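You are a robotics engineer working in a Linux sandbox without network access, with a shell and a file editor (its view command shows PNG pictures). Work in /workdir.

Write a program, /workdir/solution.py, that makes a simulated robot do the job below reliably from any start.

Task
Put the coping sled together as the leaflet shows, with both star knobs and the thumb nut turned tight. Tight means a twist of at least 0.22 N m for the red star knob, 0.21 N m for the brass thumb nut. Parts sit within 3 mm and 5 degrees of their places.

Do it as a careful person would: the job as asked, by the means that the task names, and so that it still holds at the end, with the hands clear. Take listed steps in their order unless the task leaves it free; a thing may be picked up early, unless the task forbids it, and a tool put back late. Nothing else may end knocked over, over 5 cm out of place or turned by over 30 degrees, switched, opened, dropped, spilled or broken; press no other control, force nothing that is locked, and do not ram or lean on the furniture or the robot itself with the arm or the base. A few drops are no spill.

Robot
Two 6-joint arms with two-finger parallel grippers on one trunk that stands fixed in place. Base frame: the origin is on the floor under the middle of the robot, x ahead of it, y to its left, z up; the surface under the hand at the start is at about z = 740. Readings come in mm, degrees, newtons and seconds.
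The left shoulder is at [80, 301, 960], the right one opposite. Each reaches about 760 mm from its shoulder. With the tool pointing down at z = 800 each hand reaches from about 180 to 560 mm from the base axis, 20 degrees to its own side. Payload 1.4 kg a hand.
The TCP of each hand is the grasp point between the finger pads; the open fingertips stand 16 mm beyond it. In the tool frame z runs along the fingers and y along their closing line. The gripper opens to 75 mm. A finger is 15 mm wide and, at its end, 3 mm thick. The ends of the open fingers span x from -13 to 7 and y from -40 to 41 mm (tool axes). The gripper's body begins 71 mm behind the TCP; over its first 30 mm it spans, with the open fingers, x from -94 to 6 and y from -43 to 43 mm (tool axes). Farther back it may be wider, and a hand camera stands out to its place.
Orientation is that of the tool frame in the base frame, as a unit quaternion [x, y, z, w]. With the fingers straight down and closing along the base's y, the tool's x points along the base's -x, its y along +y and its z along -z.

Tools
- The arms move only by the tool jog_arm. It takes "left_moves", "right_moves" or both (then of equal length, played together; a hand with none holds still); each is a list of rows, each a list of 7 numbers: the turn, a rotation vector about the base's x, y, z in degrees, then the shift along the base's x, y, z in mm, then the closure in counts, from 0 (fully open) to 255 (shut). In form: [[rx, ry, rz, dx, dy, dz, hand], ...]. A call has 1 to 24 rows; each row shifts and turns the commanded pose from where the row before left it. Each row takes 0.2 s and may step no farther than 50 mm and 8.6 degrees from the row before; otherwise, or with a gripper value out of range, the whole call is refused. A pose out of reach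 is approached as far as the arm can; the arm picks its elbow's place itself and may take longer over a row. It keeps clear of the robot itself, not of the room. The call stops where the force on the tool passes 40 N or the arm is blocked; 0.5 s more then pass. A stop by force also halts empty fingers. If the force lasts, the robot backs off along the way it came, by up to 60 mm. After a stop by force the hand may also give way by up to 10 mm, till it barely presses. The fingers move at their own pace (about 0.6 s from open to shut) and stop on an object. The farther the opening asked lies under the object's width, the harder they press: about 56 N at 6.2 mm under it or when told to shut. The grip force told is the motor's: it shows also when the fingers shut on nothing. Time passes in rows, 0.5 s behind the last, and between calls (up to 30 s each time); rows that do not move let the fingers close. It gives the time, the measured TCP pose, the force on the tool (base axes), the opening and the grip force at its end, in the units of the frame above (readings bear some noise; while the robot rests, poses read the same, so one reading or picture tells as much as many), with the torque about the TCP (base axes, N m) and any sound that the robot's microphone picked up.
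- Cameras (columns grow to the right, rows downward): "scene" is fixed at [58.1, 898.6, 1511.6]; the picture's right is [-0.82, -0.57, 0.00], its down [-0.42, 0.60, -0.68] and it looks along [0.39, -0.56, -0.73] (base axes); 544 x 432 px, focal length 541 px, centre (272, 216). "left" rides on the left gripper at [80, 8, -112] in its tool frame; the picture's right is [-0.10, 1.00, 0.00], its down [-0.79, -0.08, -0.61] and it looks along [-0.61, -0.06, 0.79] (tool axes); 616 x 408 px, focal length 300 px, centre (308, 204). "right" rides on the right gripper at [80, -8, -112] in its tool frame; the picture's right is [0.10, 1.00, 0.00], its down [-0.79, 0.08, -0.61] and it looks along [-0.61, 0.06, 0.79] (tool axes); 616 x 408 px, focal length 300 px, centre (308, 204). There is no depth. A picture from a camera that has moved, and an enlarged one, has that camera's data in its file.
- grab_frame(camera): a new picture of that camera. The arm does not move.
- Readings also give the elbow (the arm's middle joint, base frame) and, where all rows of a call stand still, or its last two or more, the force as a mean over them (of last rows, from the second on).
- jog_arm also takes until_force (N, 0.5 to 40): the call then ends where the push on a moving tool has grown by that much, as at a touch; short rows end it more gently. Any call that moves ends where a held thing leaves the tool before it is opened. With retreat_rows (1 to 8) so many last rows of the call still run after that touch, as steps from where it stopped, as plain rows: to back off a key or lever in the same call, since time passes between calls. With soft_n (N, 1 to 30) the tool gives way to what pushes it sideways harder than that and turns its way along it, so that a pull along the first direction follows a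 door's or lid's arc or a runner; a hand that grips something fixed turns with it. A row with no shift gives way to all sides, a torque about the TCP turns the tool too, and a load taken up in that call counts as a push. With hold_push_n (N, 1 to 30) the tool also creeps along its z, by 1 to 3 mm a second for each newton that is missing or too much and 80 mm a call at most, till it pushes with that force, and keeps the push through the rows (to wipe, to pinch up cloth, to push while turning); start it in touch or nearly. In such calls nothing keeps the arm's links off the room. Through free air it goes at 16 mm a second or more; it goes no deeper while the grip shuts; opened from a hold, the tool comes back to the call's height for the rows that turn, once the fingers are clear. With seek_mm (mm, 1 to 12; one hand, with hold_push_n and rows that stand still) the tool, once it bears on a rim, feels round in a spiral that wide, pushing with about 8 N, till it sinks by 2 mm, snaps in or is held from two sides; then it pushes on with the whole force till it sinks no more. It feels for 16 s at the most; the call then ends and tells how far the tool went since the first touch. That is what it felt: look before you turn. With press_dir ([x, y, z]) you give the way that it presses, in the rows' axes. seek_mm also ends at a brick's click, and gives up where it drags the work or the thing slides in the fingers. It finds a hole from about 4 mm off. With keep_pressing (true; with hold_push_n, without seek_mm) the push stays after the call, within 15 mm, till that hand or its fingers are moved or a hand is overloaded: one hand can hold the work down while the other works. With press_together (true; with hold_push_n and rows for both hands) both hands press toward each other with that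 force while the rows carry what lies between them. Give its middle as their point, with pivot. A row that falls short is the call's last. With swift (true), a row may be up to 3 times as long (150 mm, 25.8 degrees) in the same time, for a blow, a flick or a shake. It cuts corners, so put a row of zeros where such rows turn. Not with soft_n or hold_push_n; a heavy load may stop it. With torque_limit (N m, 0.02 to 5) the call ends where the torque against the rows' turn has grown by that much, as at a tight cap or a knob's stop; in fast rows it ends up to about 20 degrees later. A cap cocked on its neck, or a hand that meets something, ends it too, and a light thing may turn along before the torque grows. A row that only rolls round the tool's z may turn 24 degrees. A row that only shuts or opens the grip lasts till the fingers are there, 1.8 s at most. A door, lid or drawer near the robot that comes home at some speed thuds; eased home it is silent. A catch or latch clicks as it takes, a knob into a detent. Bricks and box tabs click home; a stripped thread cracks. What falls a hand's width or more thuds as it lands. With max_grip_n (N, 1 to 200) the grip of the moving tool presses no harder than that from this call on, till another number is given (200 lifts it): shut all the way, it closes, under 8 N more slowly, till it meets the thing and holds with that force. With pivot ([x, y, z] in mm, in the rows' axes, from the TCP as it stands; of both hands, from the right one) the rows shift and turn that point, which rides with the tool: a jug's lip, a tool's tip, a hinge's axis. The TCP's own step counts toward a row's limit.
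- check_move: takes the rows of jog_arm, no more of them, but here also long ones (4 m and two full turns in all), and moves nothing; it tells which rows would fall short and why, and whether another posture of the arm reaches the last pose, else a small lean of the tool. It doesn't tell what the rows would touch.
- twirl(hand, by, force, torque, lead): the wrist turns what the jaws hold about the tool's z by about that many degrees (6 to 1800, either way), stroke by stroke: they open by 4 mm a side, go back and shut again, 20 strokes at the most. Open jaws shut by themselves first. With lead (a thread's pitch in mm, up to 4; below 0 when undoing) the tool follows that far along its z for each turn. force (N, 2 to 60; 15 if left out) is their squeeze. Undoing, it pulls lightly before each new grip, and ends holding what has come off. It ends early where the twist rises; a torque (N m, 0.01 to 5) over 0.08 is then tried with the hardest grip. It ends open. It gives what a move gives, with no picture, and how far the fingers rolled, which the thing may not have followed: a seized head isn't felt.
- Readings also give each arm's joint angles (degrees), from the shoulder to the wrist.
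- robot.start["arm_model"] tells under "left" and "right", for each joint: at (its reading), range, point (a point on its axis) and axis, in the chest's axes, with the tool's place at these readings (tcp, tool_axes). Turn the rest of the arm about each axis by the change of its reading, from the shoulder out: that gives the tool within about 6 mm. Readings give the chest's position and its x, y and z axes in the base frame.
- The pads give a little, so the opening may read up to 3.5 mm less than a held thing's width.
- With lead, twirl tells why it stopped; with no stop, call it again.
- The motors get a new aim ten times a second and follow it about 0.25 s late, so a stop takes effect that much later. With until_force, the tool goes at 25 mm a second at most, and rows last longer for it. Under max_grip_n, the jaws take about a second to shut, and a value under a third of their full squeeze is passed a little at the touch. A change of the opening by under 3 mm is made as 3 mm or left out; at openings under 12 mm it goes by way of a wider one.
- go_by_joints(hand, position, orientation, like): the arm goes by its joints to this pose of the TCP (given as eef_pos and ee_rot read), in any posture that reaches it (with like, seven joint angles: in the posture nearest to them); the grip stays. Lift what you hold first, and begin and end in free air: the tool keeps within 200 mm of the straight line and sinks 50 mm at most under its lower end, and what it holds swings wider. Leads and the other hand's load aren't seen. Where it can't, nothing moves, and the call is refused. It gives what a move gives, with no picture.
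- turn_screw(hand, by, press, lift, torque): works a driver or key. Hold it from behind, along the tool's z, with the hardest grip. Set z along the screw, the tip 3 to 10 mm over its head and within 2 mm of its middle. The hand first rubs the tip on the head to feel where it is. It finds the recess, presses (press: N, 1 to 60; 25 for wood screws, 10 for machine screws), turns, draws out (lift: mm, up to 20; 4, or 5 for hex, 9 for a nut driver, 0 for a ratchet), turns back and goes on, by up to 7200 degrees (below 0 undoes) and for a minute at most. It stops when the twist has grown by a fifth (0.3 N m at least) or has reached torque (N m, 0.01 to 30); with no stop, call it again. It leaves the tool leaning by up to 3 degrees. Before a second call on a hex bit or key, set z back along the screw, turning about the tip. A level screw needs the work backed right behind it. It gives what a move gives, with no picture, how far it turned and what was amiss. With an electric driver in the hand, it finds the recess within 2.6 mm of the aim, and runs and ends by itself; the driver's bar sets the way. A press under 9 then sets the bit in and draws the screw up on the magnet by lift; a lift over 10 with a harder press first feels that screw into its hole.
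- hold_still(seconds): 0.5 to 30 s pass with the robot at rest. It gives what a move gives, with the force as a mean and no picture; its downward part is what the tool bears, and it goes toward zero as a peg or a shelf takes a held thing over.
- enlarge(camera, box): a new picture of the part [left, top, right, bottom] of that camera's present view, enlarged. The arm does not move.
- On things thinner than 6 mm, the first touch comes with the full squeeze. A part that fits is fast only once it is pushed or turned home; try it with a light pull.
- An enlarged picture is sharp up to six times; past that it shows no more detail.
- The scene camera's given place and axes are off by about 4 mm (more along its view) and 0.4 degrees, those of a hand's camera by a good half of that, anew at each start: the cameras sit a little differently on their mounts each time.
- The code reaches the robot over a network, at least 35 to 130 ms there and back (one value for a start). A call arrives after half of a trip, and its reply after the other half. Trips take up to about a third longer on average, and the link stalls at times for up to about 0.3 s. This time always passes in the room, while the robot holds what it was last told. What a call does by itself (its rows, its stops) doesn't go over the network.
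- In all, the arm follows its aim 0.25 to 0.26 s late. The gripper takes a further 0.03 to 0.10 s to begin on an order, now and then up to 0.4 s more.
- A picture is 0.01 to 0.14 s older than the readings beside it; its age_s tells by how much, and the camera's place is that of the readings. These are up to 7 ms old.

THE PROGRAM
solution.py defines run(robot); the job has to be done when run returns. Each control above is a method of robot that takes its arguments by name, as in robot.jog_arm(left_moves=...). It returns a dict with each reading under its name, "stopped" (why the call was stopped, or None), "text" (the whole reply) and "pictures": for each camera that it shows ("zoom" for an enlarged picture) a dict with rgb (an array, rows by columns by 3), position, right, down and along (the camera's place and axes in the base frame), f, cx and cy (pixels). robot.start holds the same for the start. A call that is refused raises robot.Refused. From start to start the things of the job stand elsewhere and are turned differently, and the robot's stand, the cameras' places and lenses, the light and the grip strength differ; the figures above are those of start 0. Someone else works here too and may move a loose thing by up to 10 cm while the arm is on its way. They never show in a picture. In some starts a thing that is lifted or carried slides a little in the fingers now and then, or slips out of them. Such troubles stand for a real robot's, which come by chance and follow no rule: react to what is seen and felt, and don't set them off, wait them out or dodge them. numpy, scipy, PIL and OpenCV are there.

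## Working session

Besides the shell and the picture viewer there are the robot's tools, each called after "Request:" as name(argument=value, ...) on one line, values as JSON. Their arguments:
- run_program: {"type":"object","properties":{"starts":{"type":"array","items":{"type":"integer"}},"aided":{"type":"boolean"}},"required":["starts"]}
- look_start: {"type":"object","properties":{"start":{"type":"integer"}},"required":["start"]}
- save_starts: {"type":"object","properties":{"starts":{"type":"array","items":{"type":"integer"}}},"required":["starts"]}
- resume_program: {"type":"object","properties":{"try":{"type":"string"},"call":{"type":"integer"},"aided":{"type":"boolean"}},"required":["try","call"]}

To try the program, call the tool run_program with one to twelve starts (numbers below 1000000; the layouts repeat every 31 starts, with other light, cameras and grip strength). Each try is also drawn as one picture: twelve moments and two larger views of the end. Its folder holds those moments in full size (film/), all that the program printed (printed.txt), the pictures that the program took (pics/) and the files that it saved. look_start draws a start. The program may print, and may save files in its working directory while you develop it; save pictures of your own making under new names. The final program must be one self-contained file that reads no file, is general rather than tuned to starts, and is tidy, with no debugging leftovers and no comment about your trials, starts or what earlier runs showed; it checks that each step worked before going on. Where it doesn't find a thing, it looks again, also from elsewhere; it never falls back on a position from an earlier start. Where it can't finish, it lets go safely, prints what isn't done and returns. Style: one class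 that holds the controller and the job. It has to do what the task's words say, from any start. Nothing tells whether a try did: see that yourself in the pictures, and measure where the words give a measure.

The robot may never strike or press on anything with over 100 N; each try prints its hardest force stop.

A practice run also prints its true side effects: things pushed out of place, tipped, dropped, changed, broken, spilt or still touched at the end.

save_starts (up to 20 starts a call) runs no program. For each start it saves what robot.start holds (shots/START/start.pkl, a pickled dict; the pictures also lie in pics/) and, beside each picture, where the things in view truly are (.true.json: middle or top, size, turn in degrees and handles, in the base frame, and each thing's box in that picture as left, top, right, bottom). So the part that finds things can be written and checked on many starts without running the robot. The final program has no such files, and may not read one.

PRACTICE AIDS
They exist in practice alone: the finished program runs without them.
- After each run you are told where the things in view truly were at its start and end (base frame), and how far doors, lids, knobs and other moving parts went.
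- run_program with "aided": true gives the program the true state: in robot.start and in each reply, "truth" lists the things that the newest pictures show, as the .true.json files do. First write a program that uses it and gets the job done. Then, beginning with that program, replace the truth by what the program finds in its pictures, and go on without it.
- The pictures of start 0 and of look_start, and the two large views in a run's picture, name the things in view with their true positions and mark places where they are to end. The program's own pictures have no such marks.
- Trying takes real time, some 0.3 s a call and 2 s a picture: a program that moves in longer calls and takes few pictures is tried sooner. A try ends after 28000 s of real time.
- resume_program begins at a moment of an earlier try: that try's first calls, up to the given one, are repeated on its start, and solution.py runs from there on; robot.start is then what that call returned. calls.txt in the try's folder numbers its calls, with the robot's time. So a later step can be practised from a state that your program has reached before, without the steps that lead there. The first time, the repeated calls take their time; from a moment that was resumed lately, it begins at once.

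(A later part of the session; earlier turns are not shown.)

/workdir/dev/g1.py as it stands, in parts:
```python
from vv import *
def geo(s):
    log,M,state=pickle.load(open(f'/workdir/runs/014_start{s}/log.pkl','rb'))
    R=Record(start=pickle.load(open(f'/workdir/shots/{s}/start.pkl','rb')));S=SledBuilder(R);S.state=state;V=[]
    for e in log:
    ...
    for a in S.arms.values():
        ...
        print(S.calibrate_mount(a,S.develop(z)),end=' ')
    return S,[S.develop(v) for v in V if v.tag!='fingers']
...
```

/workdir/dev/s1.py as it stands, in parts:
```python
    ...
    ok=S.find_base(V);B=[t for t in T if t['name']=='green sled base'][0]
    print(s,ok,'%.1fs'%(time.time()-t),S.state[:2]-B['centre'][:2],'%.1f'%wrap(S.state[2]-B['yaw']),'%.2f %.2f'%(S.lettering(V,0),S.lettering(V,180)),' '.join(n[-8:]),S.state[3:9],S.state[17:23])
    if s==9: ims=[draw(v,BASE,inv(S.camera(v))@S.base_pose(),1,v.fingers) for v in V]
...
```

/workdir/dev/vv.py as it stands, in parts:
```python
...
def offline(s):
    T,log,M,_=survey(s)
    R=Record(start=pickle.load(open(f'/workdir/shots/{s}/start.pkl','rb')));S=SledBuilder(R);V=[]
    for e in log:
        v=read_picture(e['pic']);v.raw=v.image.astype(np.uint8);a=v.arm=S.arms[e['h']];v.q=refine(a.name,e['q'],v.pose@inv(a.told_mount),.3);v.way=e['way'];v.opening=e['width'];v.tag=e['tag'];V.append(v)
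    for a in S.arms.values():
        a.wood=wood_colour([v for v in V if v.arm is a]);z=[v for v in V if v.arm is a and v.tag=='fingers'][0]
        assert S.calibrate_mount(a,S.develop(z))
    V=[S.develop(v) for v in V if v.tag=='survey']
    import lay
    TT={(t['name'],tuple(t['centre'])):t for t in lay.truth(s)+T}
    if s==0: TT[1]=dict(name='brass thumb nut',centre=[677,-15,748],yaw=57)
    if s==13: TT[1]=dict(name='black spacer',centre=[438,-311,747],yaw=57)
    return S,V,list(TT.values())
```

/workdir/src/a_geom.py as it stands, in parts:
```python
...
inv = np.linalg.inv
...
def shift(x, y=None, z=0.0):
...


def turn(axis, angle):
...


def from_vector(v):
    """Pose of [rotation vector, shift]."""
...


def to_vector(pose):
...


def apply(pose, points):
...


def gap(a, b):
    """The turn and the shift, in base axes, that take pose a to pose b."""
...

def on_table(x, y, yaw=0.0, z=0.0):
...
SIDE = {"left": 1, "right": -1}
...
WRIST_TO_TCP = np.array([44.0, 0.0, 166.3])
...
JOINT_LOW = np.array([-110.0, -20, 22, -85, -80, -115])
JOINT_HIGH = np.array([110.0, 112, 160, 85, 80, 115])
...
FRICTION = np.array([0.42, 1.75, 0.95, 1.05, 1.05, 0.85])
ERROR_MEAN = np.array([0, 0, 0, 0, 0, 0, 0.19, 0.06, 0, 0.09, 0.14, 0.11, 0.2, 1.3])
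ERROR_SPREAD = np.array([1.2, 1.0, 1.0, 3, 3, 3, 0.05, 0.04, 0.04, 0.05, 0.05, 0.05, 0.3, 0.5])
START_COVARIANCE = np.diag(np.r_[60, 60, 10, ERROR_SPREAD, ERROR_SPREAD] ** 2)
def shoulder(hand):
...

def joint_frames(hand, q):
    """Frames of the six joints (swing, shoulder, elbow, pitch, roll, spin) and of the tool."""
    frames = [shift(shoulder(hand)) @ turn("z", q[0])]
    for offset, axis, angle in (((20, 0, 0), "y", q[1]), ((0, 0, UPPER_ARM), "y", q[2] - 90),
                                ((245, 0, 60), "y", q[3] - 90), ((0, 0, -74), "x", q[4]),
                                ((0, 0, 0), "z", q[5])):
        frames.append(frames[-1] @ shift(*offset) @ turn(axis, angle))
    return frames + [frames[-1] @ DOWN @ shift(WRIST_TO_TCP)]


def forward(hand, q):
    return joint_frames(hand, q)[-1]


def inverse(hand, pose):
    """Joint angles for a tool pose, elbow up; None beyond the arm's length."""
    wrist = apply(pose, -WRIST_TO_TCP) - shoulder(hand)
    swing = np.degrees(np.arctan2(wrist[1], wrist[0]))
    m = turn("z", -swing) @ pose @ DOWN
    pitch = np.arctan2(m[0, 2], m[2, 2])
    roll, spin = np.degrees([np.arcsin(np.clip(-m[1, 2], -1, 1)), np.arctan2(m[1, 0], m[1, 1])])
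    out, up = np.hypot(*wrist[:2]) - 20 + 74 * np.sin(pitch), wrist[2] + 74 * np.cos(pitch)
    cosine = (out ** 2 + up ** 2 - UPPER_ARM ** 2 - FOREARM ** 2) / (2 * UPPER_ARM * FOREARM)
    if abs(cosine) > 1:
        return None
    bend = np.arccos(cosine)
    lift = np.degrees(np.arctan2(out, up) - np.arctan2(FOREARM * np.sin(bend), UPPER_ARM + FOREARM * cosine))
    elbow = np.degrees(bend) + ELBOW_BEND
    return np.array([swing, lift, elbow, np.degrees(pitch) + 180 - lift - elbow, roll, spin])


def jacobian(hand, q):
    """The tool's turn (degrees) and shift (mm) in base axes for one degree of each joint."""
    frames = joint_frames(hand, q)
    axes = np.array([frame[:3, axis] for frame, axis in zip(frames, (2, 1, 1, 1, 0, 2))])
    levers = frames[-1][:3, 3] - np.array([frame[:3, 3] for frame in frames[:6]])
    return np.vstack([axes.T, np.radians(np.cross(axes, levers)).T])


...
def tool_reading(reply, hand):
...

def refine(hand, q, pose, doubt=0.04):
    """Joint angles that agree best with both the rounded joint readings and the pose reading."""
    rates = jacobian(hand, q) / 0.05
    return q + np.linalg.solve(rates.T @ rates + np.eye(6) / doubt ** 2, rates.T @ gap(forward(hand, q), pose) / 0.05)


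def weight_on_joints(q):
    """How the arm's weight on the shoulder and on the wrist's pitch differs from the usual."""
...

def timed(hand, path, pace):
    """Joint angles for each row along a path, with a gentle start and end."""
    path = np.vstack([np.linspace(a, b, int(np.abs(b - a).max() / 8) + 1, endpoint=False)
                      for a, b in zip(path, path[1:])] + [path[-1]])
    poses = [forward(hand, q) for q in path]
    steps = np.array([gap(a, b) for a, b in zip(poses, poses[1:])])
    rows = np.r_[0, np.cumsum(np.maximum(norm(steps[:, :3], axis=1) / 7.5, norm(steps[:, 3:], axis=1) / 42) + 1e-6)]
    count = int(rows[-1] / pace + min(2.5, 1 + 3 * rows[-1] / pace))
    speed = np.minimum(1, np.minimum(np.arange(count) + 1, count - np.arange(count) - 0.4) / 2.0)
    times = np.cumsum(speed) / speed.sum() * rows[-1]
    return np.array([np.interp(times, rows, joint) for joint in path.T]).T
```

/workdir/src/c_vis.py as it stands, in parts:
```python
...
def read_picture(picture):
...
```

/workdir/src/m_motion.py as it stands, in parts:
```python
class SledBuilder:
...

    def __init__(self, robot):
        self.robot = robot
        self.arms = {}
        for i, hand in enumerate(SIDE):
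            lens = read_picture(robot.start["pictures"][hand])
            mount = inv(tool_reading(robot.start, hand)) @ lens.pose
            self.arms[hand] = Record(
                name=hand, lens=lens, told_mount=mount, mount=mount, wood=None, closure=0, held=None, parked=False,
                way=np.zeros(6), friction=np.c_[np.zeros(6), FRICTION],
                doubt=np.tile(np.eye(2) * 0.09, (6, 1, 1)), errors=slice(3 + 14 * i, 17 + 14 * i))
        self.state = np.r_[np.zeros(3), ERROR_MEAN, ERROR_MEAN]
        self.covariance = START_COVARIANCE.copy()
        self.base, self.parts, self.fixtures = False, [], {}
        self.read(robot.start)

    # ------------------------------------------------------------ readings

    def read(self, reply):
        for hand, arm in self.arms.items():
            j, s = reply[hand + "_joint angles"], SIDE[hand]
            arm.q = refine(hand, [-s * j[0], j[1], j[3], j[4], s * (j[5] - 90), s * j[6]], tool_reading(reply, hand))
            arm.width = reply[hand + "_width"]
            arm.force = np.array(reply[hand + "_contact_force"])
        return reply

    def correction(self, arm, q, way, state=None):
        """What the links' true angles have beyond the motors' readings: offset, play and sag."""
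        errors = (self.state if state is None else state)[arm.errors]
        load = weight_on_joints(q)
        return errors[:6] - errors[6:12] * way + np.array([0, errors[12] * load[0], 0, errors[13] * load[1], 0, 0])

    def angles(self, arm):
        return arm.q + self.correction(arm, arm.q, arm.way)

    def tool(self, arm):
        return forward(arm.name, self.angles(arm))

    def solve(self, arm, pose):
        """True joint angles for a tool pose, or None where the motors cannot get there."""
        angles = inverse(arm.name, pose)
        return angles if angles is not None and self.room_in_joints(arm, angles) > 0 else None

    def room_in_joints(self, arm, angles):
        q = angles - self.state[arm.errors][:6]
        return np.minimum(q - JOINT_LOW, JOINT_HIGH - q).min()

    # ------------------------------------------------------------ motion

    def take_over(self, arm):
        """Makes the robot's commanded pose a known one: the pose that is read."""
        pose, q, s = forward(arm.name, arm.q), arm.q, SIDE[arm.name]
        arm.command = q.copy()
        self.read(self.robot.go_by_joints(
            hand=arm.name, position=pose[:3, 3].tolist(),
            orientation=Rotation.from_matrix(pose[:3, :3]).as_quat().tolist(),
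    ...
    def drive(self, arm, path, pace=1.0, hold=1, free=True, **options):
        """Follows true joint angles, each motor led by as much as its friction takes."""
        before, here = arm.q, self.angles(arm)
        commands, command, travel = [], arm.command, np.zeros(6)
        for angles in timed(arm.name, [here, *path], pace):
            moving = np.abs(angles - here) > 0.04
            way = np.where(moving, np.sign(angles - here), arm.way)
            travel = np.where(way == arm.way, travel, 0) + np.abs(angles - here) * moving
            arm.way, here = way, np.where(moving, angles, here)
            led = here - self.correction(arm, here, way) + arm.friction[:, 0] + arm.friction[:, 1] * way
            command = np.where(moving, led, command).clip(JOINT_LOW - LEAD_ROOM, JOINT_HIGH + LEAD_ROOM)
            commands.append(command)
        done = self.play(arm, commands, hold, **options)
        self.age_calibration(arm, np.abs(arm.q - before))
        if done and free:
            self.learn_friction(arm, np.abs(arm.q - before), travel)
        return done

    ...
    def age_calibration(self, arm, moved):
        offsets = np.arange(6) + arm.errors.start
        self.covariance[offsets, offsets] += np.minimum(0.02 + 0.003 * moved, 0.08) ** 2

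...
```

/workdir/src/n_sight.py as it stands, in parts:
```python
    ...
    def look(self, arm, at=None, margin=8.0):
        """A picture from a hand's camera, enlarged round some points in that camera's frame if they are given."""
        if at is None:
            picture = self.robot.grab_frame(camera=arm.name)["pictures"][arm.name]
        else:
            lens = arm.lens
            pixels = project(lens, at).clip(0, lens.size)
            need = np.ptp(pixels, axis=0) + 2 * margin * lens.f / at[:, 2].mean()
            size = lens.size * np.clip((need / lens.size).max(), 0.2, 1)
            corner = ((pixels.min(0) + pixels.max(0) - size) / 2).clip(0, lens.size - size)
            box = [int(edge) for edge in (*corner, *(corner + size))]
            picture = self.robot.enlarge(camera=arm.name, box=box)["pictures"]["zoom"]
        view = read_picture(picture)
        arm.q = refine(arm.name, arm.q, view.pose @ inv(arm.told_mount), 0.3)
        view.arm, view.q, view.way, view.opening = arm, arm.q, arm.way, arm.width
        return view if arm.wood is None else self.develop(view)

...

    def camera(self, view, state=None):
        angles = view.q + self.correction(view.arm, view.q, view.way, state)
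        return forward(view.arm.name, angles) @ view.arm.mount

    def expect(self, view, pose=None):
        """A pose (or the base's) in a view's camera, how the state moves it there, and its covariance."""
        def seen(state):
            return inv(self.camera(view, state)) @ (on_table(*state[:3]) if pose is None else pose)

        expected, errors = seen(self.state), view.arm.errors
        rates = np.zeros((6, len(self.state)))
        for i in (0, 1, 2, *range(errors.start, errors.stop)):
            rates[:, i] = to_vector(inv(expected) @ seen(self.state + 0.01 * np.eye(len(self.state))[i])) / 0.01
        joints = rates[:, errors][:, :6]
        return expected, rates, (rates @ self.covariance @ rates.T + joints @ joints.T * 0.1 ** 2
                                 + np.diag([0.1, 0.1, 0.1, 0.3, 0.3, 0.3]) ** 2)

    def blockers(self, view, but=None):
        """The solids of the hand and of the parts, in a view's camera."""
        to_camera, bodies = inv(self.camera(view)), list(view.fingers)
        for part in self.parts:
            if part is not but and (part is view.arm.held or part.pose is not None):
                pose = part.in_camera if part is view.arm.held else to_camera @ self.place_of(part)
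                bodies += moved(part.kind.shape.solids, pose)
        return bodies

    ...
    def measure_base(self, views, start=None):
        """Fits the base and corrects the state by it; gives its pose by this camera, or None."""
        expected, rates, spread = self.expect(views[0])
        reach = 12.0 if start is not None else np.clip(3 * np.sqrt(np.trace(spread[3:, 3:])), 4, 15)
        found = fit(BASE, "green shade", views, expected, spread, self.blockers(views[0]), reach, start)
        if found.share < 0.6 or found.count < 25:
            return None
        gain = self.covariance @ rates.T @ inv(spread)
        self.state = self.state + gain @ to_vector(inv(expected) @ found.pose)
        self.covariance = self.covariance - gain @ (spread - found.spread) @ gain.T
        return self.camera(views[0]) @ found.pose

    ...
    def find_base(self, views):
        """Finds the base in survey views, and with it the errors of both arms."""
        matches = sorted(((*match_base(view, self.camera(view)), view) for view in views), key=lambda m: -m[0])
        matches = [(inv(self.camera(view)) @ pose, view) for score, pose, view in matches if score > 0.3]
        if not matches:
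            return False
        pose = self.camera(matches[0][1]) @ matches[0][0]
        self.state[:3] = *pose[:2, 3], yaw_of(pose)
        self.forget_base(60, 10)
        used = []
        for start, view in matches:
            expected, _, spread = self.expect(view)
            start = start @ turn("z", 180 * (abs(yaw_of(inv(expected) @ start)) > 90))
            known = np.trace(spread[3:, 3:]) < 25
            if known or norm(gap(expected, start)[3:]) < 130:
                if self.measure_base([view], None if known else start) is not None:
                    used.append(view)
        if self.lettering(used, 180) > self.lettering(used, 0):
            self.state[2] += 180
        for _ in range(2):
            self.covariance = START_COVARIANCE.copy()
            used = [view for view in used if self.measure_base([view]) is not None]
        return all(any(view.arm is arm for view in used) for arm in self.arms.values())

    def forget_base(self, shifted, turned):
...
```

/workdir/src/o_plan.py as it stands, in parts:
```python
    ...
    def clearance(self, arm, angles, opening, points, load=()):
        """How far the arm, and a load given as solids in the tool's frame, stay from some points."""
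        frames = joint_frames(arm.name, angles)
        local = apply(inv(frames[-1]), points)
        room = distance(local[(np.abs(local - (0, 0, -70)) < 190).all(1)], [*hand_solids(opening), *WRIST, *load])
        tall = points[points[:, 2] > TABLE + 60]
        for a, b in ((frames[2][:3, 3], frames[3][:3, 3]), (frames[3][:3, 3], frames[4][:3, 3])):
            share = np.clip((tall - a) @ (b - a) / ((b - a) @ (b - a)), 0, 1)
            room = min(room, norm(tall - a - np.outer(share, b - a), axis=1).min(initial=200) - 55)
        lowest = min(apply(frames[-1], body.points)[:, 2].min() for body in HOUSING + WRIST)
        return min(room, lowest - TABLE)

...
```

```bash
cd /workdir; python3 - <<'EOF'
p='src/a_geom.py';s=open(p).read()
a=s.index('ERROR_MEAN = ');b=s.index('def joint_frames')
s=s[:a]+'''# An arm's errors: six joint offsets, six joints' play, two sags, and the lean and shift of its root.
ERROR_MEAN = np.array([0, 0.8, 0, 0, 0, 0, 0.19, 0.08, 0.04, 0.11, 0.18, 0.11, 0.2, 1.3, 0, -1, 0, 0, 0])
ERROR_SPREAD = np.array([0.4, 0.5, 1.2, 2.5, 2.5, 3, *[0.04] * 6, 0.3, 0.4, 0.2, 0.3, 20, 20, 20])


'''+s[b:]
s=s.replace('def joint_frames(hand, q)','def joint_frames(root, q)').replace('frames = [shift(shoulder(hand)) @ turn("z", q[0])]','frames = [root @ turn("z", q[0])]')
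s=s.replace('''def forward(hand, q):
    return joint_frames(hand, q)[-1]''','''def forward(root, q):
    return joint_frames(root, q)[-1]''')
s=s.replace('def inverse(hand, pose)','def inverse(root, pose)').replace('''    wrist = apply(pose, -WRIST_TO_TCP) - shoulder(hand)
''','''    pose = inv(root) @ pose
    wrist = apply(pose, -WRIST_TO_TCP)
''')
s=s.replace('def jacobian(hand, q)','def jacobian(root, q)').replace('frames = joint_frames(hand, q)','frames = joint_frames(root, q)')
s=s.replace('def refine(hand,','def refine(root,').replace('jacobian(hand, q)','jacobian(root, q)').replace('forward(hand, q)','forward(root, q)').replace('def timed(hand,','def timed(root,')
open(p,'w').write(s)

p='src/m_motion.py';s=open(p).read()
a=s.index('    def __init__');b=s.index('    # ------------------------------------------------------------ motion')
s=s[:a]+'''    def __init__(self, robot):
        self.robot = robot
        self.arms = {}
        for i, (hand, side) in enumerate(SIDE.items()):
            lens = read_picture(robot.start["pictures"][hand])
            mount = inv(tool_reading(robot.start, hand)) @ lens.pose
            self.arms[hand] = Record(
                name=hand, root=shift(60, side * 300, 960), lens=lens, told_mount=mount, mount=mount, wood=None,
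                closure=0, held=None, parked=False, way=np.zeros(6), friction=np.c_[np.zeros(6), FRICTION],
                doubt=np.tile(np.eye(2) * 0.09, (6, 1, 1)), errors=3 + len(ERROR_MEAN) * i + np.arange(len(ERROR_MEAN)))
        self.base, self.parts, self.fixtures = False, [], {}
        self.read(robot.start)
        self.state = np.r_[np.zeros(3), ERROR_MEAN, ERROR_MEAN]
        self.covariance = np.diag(np.r_[60, 60, 10, ERROR_SPREAD, ERROR_SPREAD] ** 2)
        for arm in self.arms.values():
            self.trust_start(arm)

    # ------------------------------------------------------------ readings and their errors

    def read(self, reply):
        for hand, arm in self.arms.items():
            j, s = reply[hand + "_joint angles"], SIDE[hand]
            arm.q = refine(arm.root, [-s * j[0], j[1], j[3], j[4], s * (j[5] - 90), s * j[6]], tool_reading(reply, hand))
            arm.width = reply[hand + "_width"]
            arm.force = np.array(reply[hand + "_contact_force"])
        return reply

    def correction(self, arm, q, way, state=None):
        """What the links' true angles have beyond the motors' readings: offset, play and sag."""
        errors = (self.state if state is None else state)[arm.errors]
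        load = weight_on_joints(q)
        return errors[:6] - errors[6:12] * way + np.array([0, errors[12] * load[0], 0, errors[13] * load[1], 0, 0])

    def root(self, arm, state=None):
        errors = (self.state if state is None else state)[arm.errors]
        return arm.root @ from_vector(np.r_[errors[14:16], 0, errors[16:]])

    def true_pose(self, arm, q, way, state=None):
        return forward(self.root(arm, state), q + self.correction(arm, q, way, state))

    def angles(self, arm):
        return arm.q + self.correction(arm, arm.q, arm.way)

    def tool(self, arm):
        return self.true_pose(arm, arm.q, arm.way)

    def rates(self, arm, function):
        """How a function of the state changes with the base's pose and with an arm's errors."""
        here = function(self.state)
        rates = np.zeros((len(here), len(self.state)))
        for i in (0, 1, 2, *arm.errors):
            rates[:, i] = (function(self.state + 0.01 * np.eye(len(self.state))[i]) - here) / 0.01
        return rates

    def update(self, rates, surprise, spread, left):
        """Corrects the state by a measurement that had that spread beforehand and has that much left."""
        gain = self.covariance @ rates.T @ inv(spread)
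        self.state = self.state + gain @ surprise
        self.covariance = self.covariance - gain @ (spread - left) @ gain.T

    def trust_start(self, arm):
        """In its start posture an arm's grasp point is close to where it is read."""
        def miss(state):
            return gap(forward(arm.root, arm.q), self.true_pose(arm, arm.q, arm.way, state))[3:]

        rates = self.rates(arm, miss)
        self.update(rates, -miss(self.state), rates @ self.covariance @ rates.T + np.eye(3) * 2 ** 2, 0)

    def solve(self, arm, pose):
        """True joint angles for a tool pose, or None where the motors cannot get there."""
        angles = inverse(self.root(arm), pose)
        return angles if angles is not None and self.room_in_joints(arm, angles) > 0 else None

    def room_in_joints(self, arm, angles):
        q = angles - self.state[arm.errors[:6]]
        return np.minimum(q - JOINT_LOW, JOINT_HIGH - q).min()

'''+s[b:]
s=s.replace('forward(arm.name,','forward(arm.root,').replace('timed(arm.name,','timed(arm.root,').replace("np.arange(6) + arm.errors.start","arm.errors[:6]")
open(p,'w').write(s)

p='src/n_sight.py';s=open(p).read()
s=s.replace('refine(arm.name,','refine(arm.root,')
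a=s.index('    def camera(');b=s.index('    def blockers')
s=s[:a]+'''    def camera(self, view, state=None):
        return self.true_pose(view.arm, view.q, view.way, state) @ view.arm.mount

    def expect(self, view, pose=None):
        """A pose (or the base's) in a view's camera, how the state moves it there, and its covariance."""
        def seen(state):
            return inv(self.camera(view, state)) @ (on_table(*state[:3]) if pose is None else pose)

        expected = seen(self.state)
        rates = self.rates(view.arm, lambda state: to_vector(inv(expected) @ seen(state)))
        joints = rates[:, view.arm.errors[:6]]
        return expected, rates, (rates @ self.covariance @ rates.T + joints @ joints.T * 0.1 ** 2
                                 + np.diag([0.2, 0.2, 0.2, 0.7, 0.7, 0.7]) ** 2)

'''+s[b:]
s=s.replace('''        gain = self.covariance @ rates.T @ inv(spread)
        self.state = self.state + gain @ to_vector(inv(expected) @ found.pose)
        self.covariance = self.covariance - gain @ (spread - found.spread) @ gain.T
''','''        self.update(rates, to_vector(inv(expected) @ found.pose), spread, found.spread)
''')
s=s.replace('''        self.forget_base(60, 10)
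        used = []''','''        self.forget_base(60, 10)
        used, covariance = [], self.covariance''').replace("self.covariance = START_COVARIANCE.copy()","self.covariance = covariance").replace("for _ in range(2):\n            self.covariance","for _ in range(1):\n            self.covariance")
open(p,'w').write(s)
p='src/o_plan.py';s=open(p).read()
s=s.replace('joint_frames(arm.name,','joint_frames(self.root(arm),').replace('forward(arm.name,','forward(self.root(arm),').replace('inverse(arm.name,','inverse(self.root(arm),')
open(p,'w').write(s)
for p in ('dev/vv.py','dev/g1.py'):
    s=open(p).read().replace("refine(a.name,","refine(a.root,");open(p,'w').write(s)
s=open('dev/s1.py').read().replace("S.state[17:23]","S.state[22:28]");open('dev/s1.py','w').write(s)
EOF
cd dev; python3 s1.py; python3 d1.py | tail -16; python3 -c "
import pickle,numpy as np
R=[r for r in pickle.load(open('/tmp/det.pkl','rb')) if r['d']<50 and r['share']>.8 and r['w']>.9]
print(np.percentile([r['d'] for r in R],[50,90,99]))"
```

```text
0 True 2.3s [2.89 1.11] 0.4 0.29 0.08 l0.0 l0.0 l0.3 r0.6 l0.2 r1.1 r0.7 l0.1 [-0.06  0.86 -0.76 -3.49 -1.17  1.44] [ 0.23  0.71  0.6   1.3  -1.73  0.16]
1 True 2.4s [1.09 7.15] -0.1 0.25 0.07 l0.1 l0.5 r1.0 r0.7 r1.7 l0.7 r0.6 l0.5 [ 0.73  1.28 -0.47 -0.7  -1.66 -0.41] [-0.99  1.71  0.93  1.9   3.81 -0.85]
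2 True 2.3s [5.02 1.74] -0.1 0.26 0.06 r0.0 l0.6 r1.4 r1.5 l0.6 l1.1 r1.2 l1.4 [ 0.93  1.4   0.82  0.9  -1.24 -0.57] [-0.09  0.65 -0.23 -1.75 -0.74  2.2 ]
3 True 2.3s [ 1.02 -3.7 ] -0.1 0.19 0.05 l0.2 r0.2 r0.7 r0.6 r0.4 l0.4 l0.8 l0.7 [0.19 1.02 0.38 1.16 0.85 0.4 ] [-0.03  1.15 -0.23 -2.01 -1.16 -1.21]
5 True 2.3s [-0.59  2.59] 0.6 0.25 0.05 r0.2 r0.4 l0.2 r1.0 r0.9 l0.3 l0.5 l1.0 [ 0.06  1.08  0.47  1.73  2.5  -6.14] [-0.05  0.45 -0.71 -2.63  0.25 -0.82]
6 True 2.4s [4.62 0.53] 0.2 0.24 0.05 l0.9 r0.2 r1.2 l1.2 r1.7 l0.8 l1.1 r1.2 [ 0.08  0.9  -0.1   1.92  2.3  -5.32] [ 0.37  0.77 -0.03  0.62 -2.33  2.01]
8 True 2.3s [2.63 3.79] -0.0 0.18 0.05 r0.1 r0.7 l0.2 l0.8 r1.2 l1.1 r0.7 l1.0 [-0.14  1.17  0.64  2.33  1.79  1.7 ] [-0.38  1.44  0.72  1.71  0.55 -1.93]
9 True 2.3s [ 7.52 -0.07] -0.3 0.22 0.05 l1.1 r0.1 l1.0 r0.9 r2.9 r2.0 l1.4 l1.2 [ 0.73  0.67 -1.15 -2.63 -1.5  -1.34] [-0.33  0.54 -0.31 -1.7  -0.24  0.7 ]
10 True 2.3s [ 1.9  -0.38] -0.6 0.26 0.07 r0.0 l0.4 r0.3 l0.5 r1.1 l1.2 l1.2 r1.2 [-0.07  1.26 -0.18 -2.02  1.17 -4.96] [-0.1   0.87  0.19 -2.44 -1.3  -0.12]
11 True 2.4s [2.99 4.88] 0.4 0.37 0.07 l0.1 l1.2 r0.7 r0.7 r1.8 l0.7 r1.3 l0.7 [ 0.25  0.83 -1.18 -2.1   0.39 -2.28] [-0.17  1.01 -0.15  0.04 -0.18  2.67]
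13 True 2.3s [4.46 2.95] 0.4 0.23 0.06 l0.2 r0.1 l1.2 r1.2 r1.6 l0.4 r1.2 l1.1 [ 0.43  1.    0.19  0.4   0.28 -0.73] [-0.41  1.31  0.13 -0.67 -0.09  1.9 ]
15 True 2.4s [0.77 1.62] 0.1 0.21 0.06 l0.6 l0.8 l0.6 r0.5 r0.2 r1.4 l1.2 r0.5 [ 0.15  0.71 -0.05  0.73  0.29  1.59] [-0.34  0.92  0.8   2.45  0.45 -0.43]
15 2.9s [('block', 3), ('spacer', 8), ('washer', 4), ('block', 3), ('spacer', 8), ('washer', 5), ('bar', 2), ('grip', 3), ('guard', 5), ('knob', 8), ('knob', 4), ('nut', 8)]
chip guard 1 63 [0.48 0.6  0.79 0.88 0.91] [0.17 0.33 1.   1.   1.  ] [0.58 0.75 1.   1.   1.  ] [0.59 0.71 0.88 0.94 0.96]
chip guard 0 2 [0.48 0.48 0.51 0.54 0.55] [0.19 0.23 0.4  0.57 0.61] [0.01 0.09 0.43 0.77 0.86] [0.45 0.47 0.53 0.6  0.62]
fence block 1 111 [0.49 0.61 0.82 0.87 0.9 ] [0.18 0.6  1.   1.   1.  ] [0.31 0.92 1.   1.   1.  ] [0.5  0.65 0.8  0.88 0.92]
fence block 0 40 [0.45 0.48 0.57 0.77 0.89] [0.3  0.4  0.71 0.95 1.  ] [0.   0.   0.01 0.09 0.8 ] [0.4  0.42 0.52 0.7  0.79]
spacer 1 131 [0.46 0.53 0.67 0.8  0.91] [0.44 0.58 0.78 1.   1.  ] [0.98 1.   1.   1.   1.  ] [0.41 0.48 0.62 0.77 0.89]
spacer 0 255 [0.45 0.47 0.57 0.71 0.84] [0.   0.   0.38 0.71 1.  ] [0.   0.   0.04 0.63 1.  ] [0.21 0.33 0.63 0.93 0.98]
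clamp bar 1 49 [0.51 0.55 0.74 0.81 0.91] [0.35 0.54 0.91 0.99 0.99] [0.76 0.88 1.   1.   1.  ] [0.52 0.6  0.8  0.87 0.9 ]
washer 1 143 [0.45 0.51 0.71 0.8  0.89] [0.42 0.83 0.96 1.   1.  ] [0.88 1.   1.   1.   1.  ] [0.46 0.54 0.69 0.8  0.95]
washer 0 58 [0.45 0.46 0.53 0.65 0.74] [0.   0.09 0.37 0.75 1.  ] [0.   0.   0.29 0.67 0.95] [0.22 0.38 0.65 0.95 1.  ]
star knob 1 137 [0.52 0.79 0.87 0.91 0.95] [0.4  0.87 0.99 1.   1.  ] [0.68 0.99 1.   1.   1.  ] [0.59 0.77 0.85 0.91 0.94]
star knob 0 8 [0.46 0.47 0.52 0.61 0.62] [0.23 0.3  0.5  0.67 0.74] [0.   0.   0.02 0.04 0.04] [0.5  0.59 0.8  0.86 0.88]
walnut grip 1 47 [0.51 0.65 0.87 0.92 0.95] [0.42 0.88 1.   1.   1.  ] [0.41 0.82 1.   1.   1.  ] [0.59 0.76 0.86 0.93 0.95]
walnut grip 0 13 [0.46 0.46 0.49 0.63 0.66] [0.   0.01 0.09 0.33 0.4 ] [0.43 0.45 0.79 1.   1.  ] [0.3  0.34 0.43 0.68 0.83]
thumb nut 1 69 [0.49 0.79 0.89 0.94 0.95] [0.68 0.89 0.99 1.   1.  ] [0.94 1.   1.   1.   1.  ] [0.67 0.81 0.86 0.91 0.95]
thumb nut 0 16 [0.46 0.49 0.57 0.74 0.79] [0.08 0.22 0.4  0.65 0.78] [0.18 0.2  0.29 0.77 0.88] [0.33 0.44 0.61 0.7  0.76]
[ 4.21040092  8.04473136 13.67682861]
```

```bash
cd /workdir && ls -la . src dev && wc -l src/*.py && cat dev/build.py && cat src/a_geom.py
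```

```text
.:
total 84
drwxr-xr-x  8 agent agent  4096 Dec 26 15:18 .
drwxr-xr-x 22 root  root   4096 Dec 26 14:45 ..
drwxr-xr-x  3 agent agent  4096 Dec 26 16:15 dev
drwxr-xr-x  2 agent agent  4096 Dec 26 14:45 pics
drwxr-xr-x 29 agent agent  4096 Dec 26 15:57 runs
drwxr-xr-x 18 agent agent  4096 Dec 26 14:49 shots
-rw-r--r--  1 agent agent 49191 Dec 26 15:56 solution.py
drwxr-xr-x  2 agent agent  4096 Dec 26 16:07 src
drwxr-xr-x  3 agent agent  4096 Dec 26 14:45 start0

dev:
total 220
drwxr-xr-x 3 agent agent  4096 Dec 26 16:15 .
drwxr-xr-x 8 agent agent  4096 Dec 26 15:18 ..
drwxr-xr-x 2 agent agent  4096 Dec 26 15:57 __pycache__
-rw-r--r-- 1 agent agent  3448 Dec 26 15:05 b1.py
-rw-r--r-- 1 agent agent  2721 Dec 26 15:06 b2.py
-rw-r--r-- 1 agent agent   960 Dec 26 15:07 b3.py
-rw-r--r-- 1 agent agent   242 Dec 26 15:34 build.py
-rw-r--r-- 1 agent agent  2390 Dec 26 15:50 c1.py
-rw-r--r-- 1 agent agent 44428 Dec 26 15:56 core.py
-rw-r--r-- 1 agent agent  1783 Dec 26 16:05 d1.py
-rw-r--r-- 1 agent agent   694 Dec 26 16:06 d2.py
-rw-r--r-- 1 agent agent   267 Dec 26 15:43 data.py
-rw-r--r-- 1 agent agent   949 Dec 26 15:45 f3.py
-rw-r--r-- 1 agent agent  1322 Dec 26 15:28 fing.py
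-rw-r--r-- 1 agent agent   718 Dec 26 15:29 fing2.py
-rw-r--r-- 1 agent agent   980 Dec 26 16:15 g1.py
-rw-r--r-- 1 agent agent   684 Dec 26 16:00 g2.py
-rw-r--r-- 1 agent agent  1505 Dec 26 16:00 g3.py
-rw-r--r-- 1 agent agent   725 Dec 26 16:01 g4.py
-rw-r--r-- 1 agent agent   619 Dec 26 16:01 g5.py
-rw-r--r-- 1 agent agent  1547 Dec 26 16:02 g6.py
-rw-r--r-- 1 agent agent  1595 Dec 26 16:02 g7.py
-rw-r--r-- 1 agent agent   429 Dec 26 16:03 g8.py
-rw-r--r-- 1 agent agent   868 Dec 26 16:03 g9.py
-rw-r--r-- 1 agent agent   946 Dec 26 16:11 k1.py
-rw-r--r-- 1 agent agent  2169 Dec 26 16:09 k2.py
-rw-r--r-- 1 agent agent   201 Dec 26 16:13 k3.py
-rw-r--r-- 1 agent agent   777 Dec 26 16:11 k4.py
-rw-r--r-- 1 agent agent  1179 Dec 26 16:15 k5.py
-rw-r--r-- 1 agent agent  2425 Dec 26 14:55 kin.py
-rw-r--r-- 1 agent agent  1083 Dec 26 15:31 lag.py
-rw-r--r-- 1 agent agent   654 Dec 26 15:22 lay.py
-rw-r--r-- 1 agent agent  3361 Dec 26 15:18 meas.py
-rw-r--r-- 1 agent agent  2154 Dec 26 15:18 meas1.py
-rw-r--r-- 1 agent agent   672 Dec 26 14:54 mont.py
-rw-r--r-- 1 agent agent   665 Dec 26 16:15 s1.py
-rw-r--r-- 1 agent agent  1171 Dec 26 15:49 s2.py
-rw-r--r-- 1 agent agent  1362 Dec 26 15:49 s3.py
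-rw-r--r-- 1 agent agent   771 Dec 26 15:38 spy.py
-rw-r--r-- 1 agent agent  1595 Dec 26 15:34 t10.py
-rw-r--r-- 1 agent agent  1590 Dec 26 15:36 t11.py
-rw-r--r-- 1 agent agent  1757 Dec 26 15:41 t12.py
-rw-r--r-- 1 agent agent  3275 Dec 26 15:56 t14.py
-rw-r--r-- 1 agent agent   711 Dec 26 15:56 tru.py
-rw-r--r-- 1 agent agent  4082 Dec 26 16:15 vv.py

src:
total 72
drwxr-xr-x 2 agent agent  4096 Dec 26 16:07 .
drwxr-xr-x 8 agent agent  4096 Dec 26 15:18 ..
-rw-r--r-- 1 agent agent  6366 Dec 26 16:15 a_geom.py
-rw-r--r-- 1 agent agent  5965 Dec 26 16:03 b_shape.py
-rw-r--r-- 1 agent agent 12323 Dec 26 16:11 c_vis.py
-rw-r--r-- 1 agent agent  5863 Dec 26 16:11 d_models.py
-rw-r--r-- 1 agent agent  7608 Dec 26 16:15 m_motion.py
-rw-r--r-- 1 agent agent  5926 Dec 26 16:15 n_sight.py
-rw-r--r-- 1 agent agent  4105 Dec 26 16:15 o_plan.py
  169 src/a_geom.py
  127 src/b_shape.py
  231 src/c_vis.py
  107 src/d_models.py
  147 src/m_motion.py
  110 src/n_sight.py
   77 src/o_plan.py
  968 total
import sys,glob
parts=[open(f).read() for f in sorted(glob.glob('/workdir/src/[a-z]_*.py'))]
s=''.join(parts)
open('/workdir/dev/core.py','w').write(s)
for f in sys.argv[1:]: s+='\n\n'+open(f).read()
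open('/workdir/solution.py','w').write(s)
"""Assembles the coping sled with two soft arms, guided by the cameras on the hands.

Lengths are in mm and angles in degrees; a pose is a 4 x 4 matrix.
"""
from types import SimpleNamespace as Record

import cv2
import numpy as np
from scipy import ndimage
from scipy.optimize import least_squares
from scipy.spatial import ConvexHull
from scipy.spatial.transform import Rotation

norm = np.linalg.norm
inv = np.linalg.inv
TABLE = 740.0


# ---------------------------------------------------------------- poses

def shift(x, y=None, z=0.0):
    pose = np.eye(4)
    pose[:3, 3] = x if y is None else (x, y, z)
    return pose


def turn(axis, angle):
    c, s = np.cos(np.radians(angle)), np.sin(np.radians(angle))
    i, j = {"x": (1, 2), "y": (2, 0), "z": (0, 1)}[axis]
    pose = np.eye(4)
    pose[i, i], pose[i, j], pose[j, i], pose[j, j] = c, -s, s, c
    return pose


def from_vector(v):
    """Pose of [rotation vector, shift]."""
    pose = shift(v[3:])
    pose[:3, :3] = cv2.Rodrigues(np.radians(np.asarray(v[:3], float)))[0]
    return pose


def to_vector(pose):
    return np.r_[Rotation.from_matrix(pose[:3, :3]).as_rotvec(degrees=True), pose[:3, 3]]


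def apply(pose, points):
    return np.asarray(points, float) @ pose[:3, :3].T + pose[:3, 3]


def gap(a, b):
    """The turn and the shift, in base axes, that take pose a to pose b."""
    return np.r_[to_vector(b @ inv(a))[:3], b[:3, 3] - a[:3, 3]]


def on_table(x, y, yaw=0.0, z=0.0):
    return shift(x, y, TABLE + z) @ turn("z", yaw)


def yaw_of(pose):
    return np.degrees(np.arctan2(pose[1, 0] - pose[0, 1], pose[0, 0] + pose[1, 1]))


def lean_of(pose):
    return np.degrees(np.arccos(np.clip(pose[2, 2], -1, 1)))


def wrap(angle, period=360.0):
    return (angle + period / 2) % period - period / 2


def unit(v):
    return v / np.maximum(norm(v, axis=-1, keepdims=True), 1e-9)


def between(a, b, share):
    """The pose that share of the way from a to b."""
    step = to_vector(inv(a) @ b)
    return a @ from_vector(step * share)


# ---------------------------------------------------------------- arm kinematics

SIDE = {"left": 1, "right": -1}
DOWN = turn("y", 180)
WRIST_TO_TCP = np.array([44.0, 0.0, 166.3])
UPPER_ARM, FOREARM = 264.0, np.hypot(245.0, 60.0)
ELBOW_BEND = np.degrees(np.arctan2(60.0, 245.0))
JOINT_LOW = np.array([-110.0, -20, 22, -85, -80, -115])
JOINT_HIGH = np.array([110.0, 112, 160, 85, 80, 115])
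LEAD_ROOM = 2.5
FRICTION = np.array([0.42, 1.75, 0.95, 1.05, 1.05, 0.85])
# An arm's errors: six joint offsets, six joints' play, two sags, and the lean and shift of its root.
ERROR_MEAN = np.array([0, 0.8, 0, 0, 0, 0, 0.19, 0.08, 0.04, 0.11, 0.18, 0.11, 0.2, 1.3, 0, -1, 0, 0, 0])
ERROR_SPREAD = np.array([0.4, 0.5, 1.2, 2.5, 2.5, 3, *[0.04] * 6, 0.3, 0.4, 0.2, 0.3, 20, 20, 20])


def joint_frames(root, q):
    """Frames of the six joints (swing, shoulder, elbow, pitch, roll, spin) and of the tool."""
    frames = [root @ turn("z", q[0])]
    for offset, axis, angle in (((20, 0, 0), "y", q[1]), ((0, 0, UPPER_ARM), "y", q[2] - 90),
                                ((245, 0, 60), "y", q[3] - 90), ((0, 0, -74), "x", q[4]),
                                ((0, 0, 0), "z", q[5])):
        frames.append(frames[-1] @ shift(*offset) @ turn(axis, angle))
    return frames + [frames[-1] @ DOWN @ shift(WRIST_TO_TCP)]


def forward(root, q):
    return joint_frames(root, q)[-1]


def inverse(root, pose):
    """Joint angles for a tool pose, elbow up; None beyond the arm's length."""
    pose = inv(root) @ pose
    wrist = apply(pose, -WRIST_TO_TCP)
    swing = np.degrees(np.arctan2(wrist[1], wrist[0]))
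    m = turn("z", -swing) @ pose @ DOWN
    pitch = np.arctan2(m[0, 2], m[2, 2])
    roll, spin = np.degrees([np.arcsin(np.clip(-m[1, 2], -1, 1)), np.arctan2(m[1, 0], m[1, 1])])
    out, up = np.hypot(*wrist[:2]) - 20 + 74 * np.sin(pitch), wrist[2] + 74 * np.cos(pitch)
    cosine = (out ** 2 + up ** 2 - UPPER_ARM ** 2 - FOREARM ** 2) / (2 * UPPER_ARM * FOREARM)
    if abs(cosine) > 1:
        return None
    bend = np.arccos(cosine)
    lift = np.degrees(np.arctan2(out, up) - np.arctan2(FOREARM * np.sin(bend), UPPER_ARM + FOREARM * cosine))
    elbow = np.degrees(bend) + ELBOW_BEND
    return np.array([swing, lift, elbow, np.degrees(pitch) + 180 - lift - elbow, roll, spin])


def jacobian(root, q):
    """The tool's turn (degrees) and shift (mm) in base axes for one degree of each joint."""
    frames = joint_frames(root, q)
    axes = np.array([frame[:3, axis] for frame, axis in zip(frames, (2, 1, 1, 1, 0, 2))])
    levers = frames[-1][:3, 3] - np.array([frame[:3, 3] for frame in frames[:6]])
    return np.vstack([axes.T, np.radians(np.cross(axes, levers)).T])


def tool_pose(point, yaw, tilt=0.0):
    """Fingers down at a point; tilt swings the fingertips forward, away from the camera."""
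    return shift(point) @ turn("z", yaw) @ turn("y", -tilt) @ DOWN


def tool_reading(reply, hand):
    pose = shift(reply[hand + "_eef_pos"])
    pose[:3, :3] = Rotation.from_quat(reply[hand + "_ee_rot"]).as_matrix()
    return pose


def refine(root, q, pose, doubt=0.04):
    """Joint angles that agree best with both the rounded joint readings and the pose reading."""
    rates = jacobian(root, q) / 0.05
    return q + np.linalg.solve(rates.T @ rates + np.eye(6) / doubt ** 2, rates.T @ gap(forward(root, q), pose) / 0.05)


def weight_on_joints(q):
    """How the arm's weight on the shoulder and on the wrist's pitch differs from the usual."""
    return np.sin(np.radians(q[1])) - 0.7, np.sin(np.radians(q[1] + q[2] + q[3])) - 0.26


def timed(root, path, pace):
    """Joint angles for each row along a path, with a gentle start and end."""
    path = np.vstack([np.linspace(a, b, int(np.abs(b - a).max() / 8) + 1, endpoint=False)
                      for a, b in zip(path, path[1:])] + [path[-1]])
    poses = [forward(root, q) for q in path]
    steps = np.array([gap(a, b) for a, b in zip(poses, poses[1:])])
    rows = np.r_[0, np.cumsum(np.maximum(norm(steps[:, :3], axis=1) / 7.5, norm(steps[:, 3:], axis=1) / 42) + 1e-6)]
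    count = int(rows[-1] / pace + min(2.5, 1 + 3 * rows[-1] / pace))
    speed = np.minimum(1, np.minimum(np.arange(count) + 1, count - np.arange(count) - 0.4) / 2.0)
    times = np.cumsum(speed) / speed.sum() * rows[-1]
    return np.array([np.interp(times, rows, joint) for joint in path.T]).T
```

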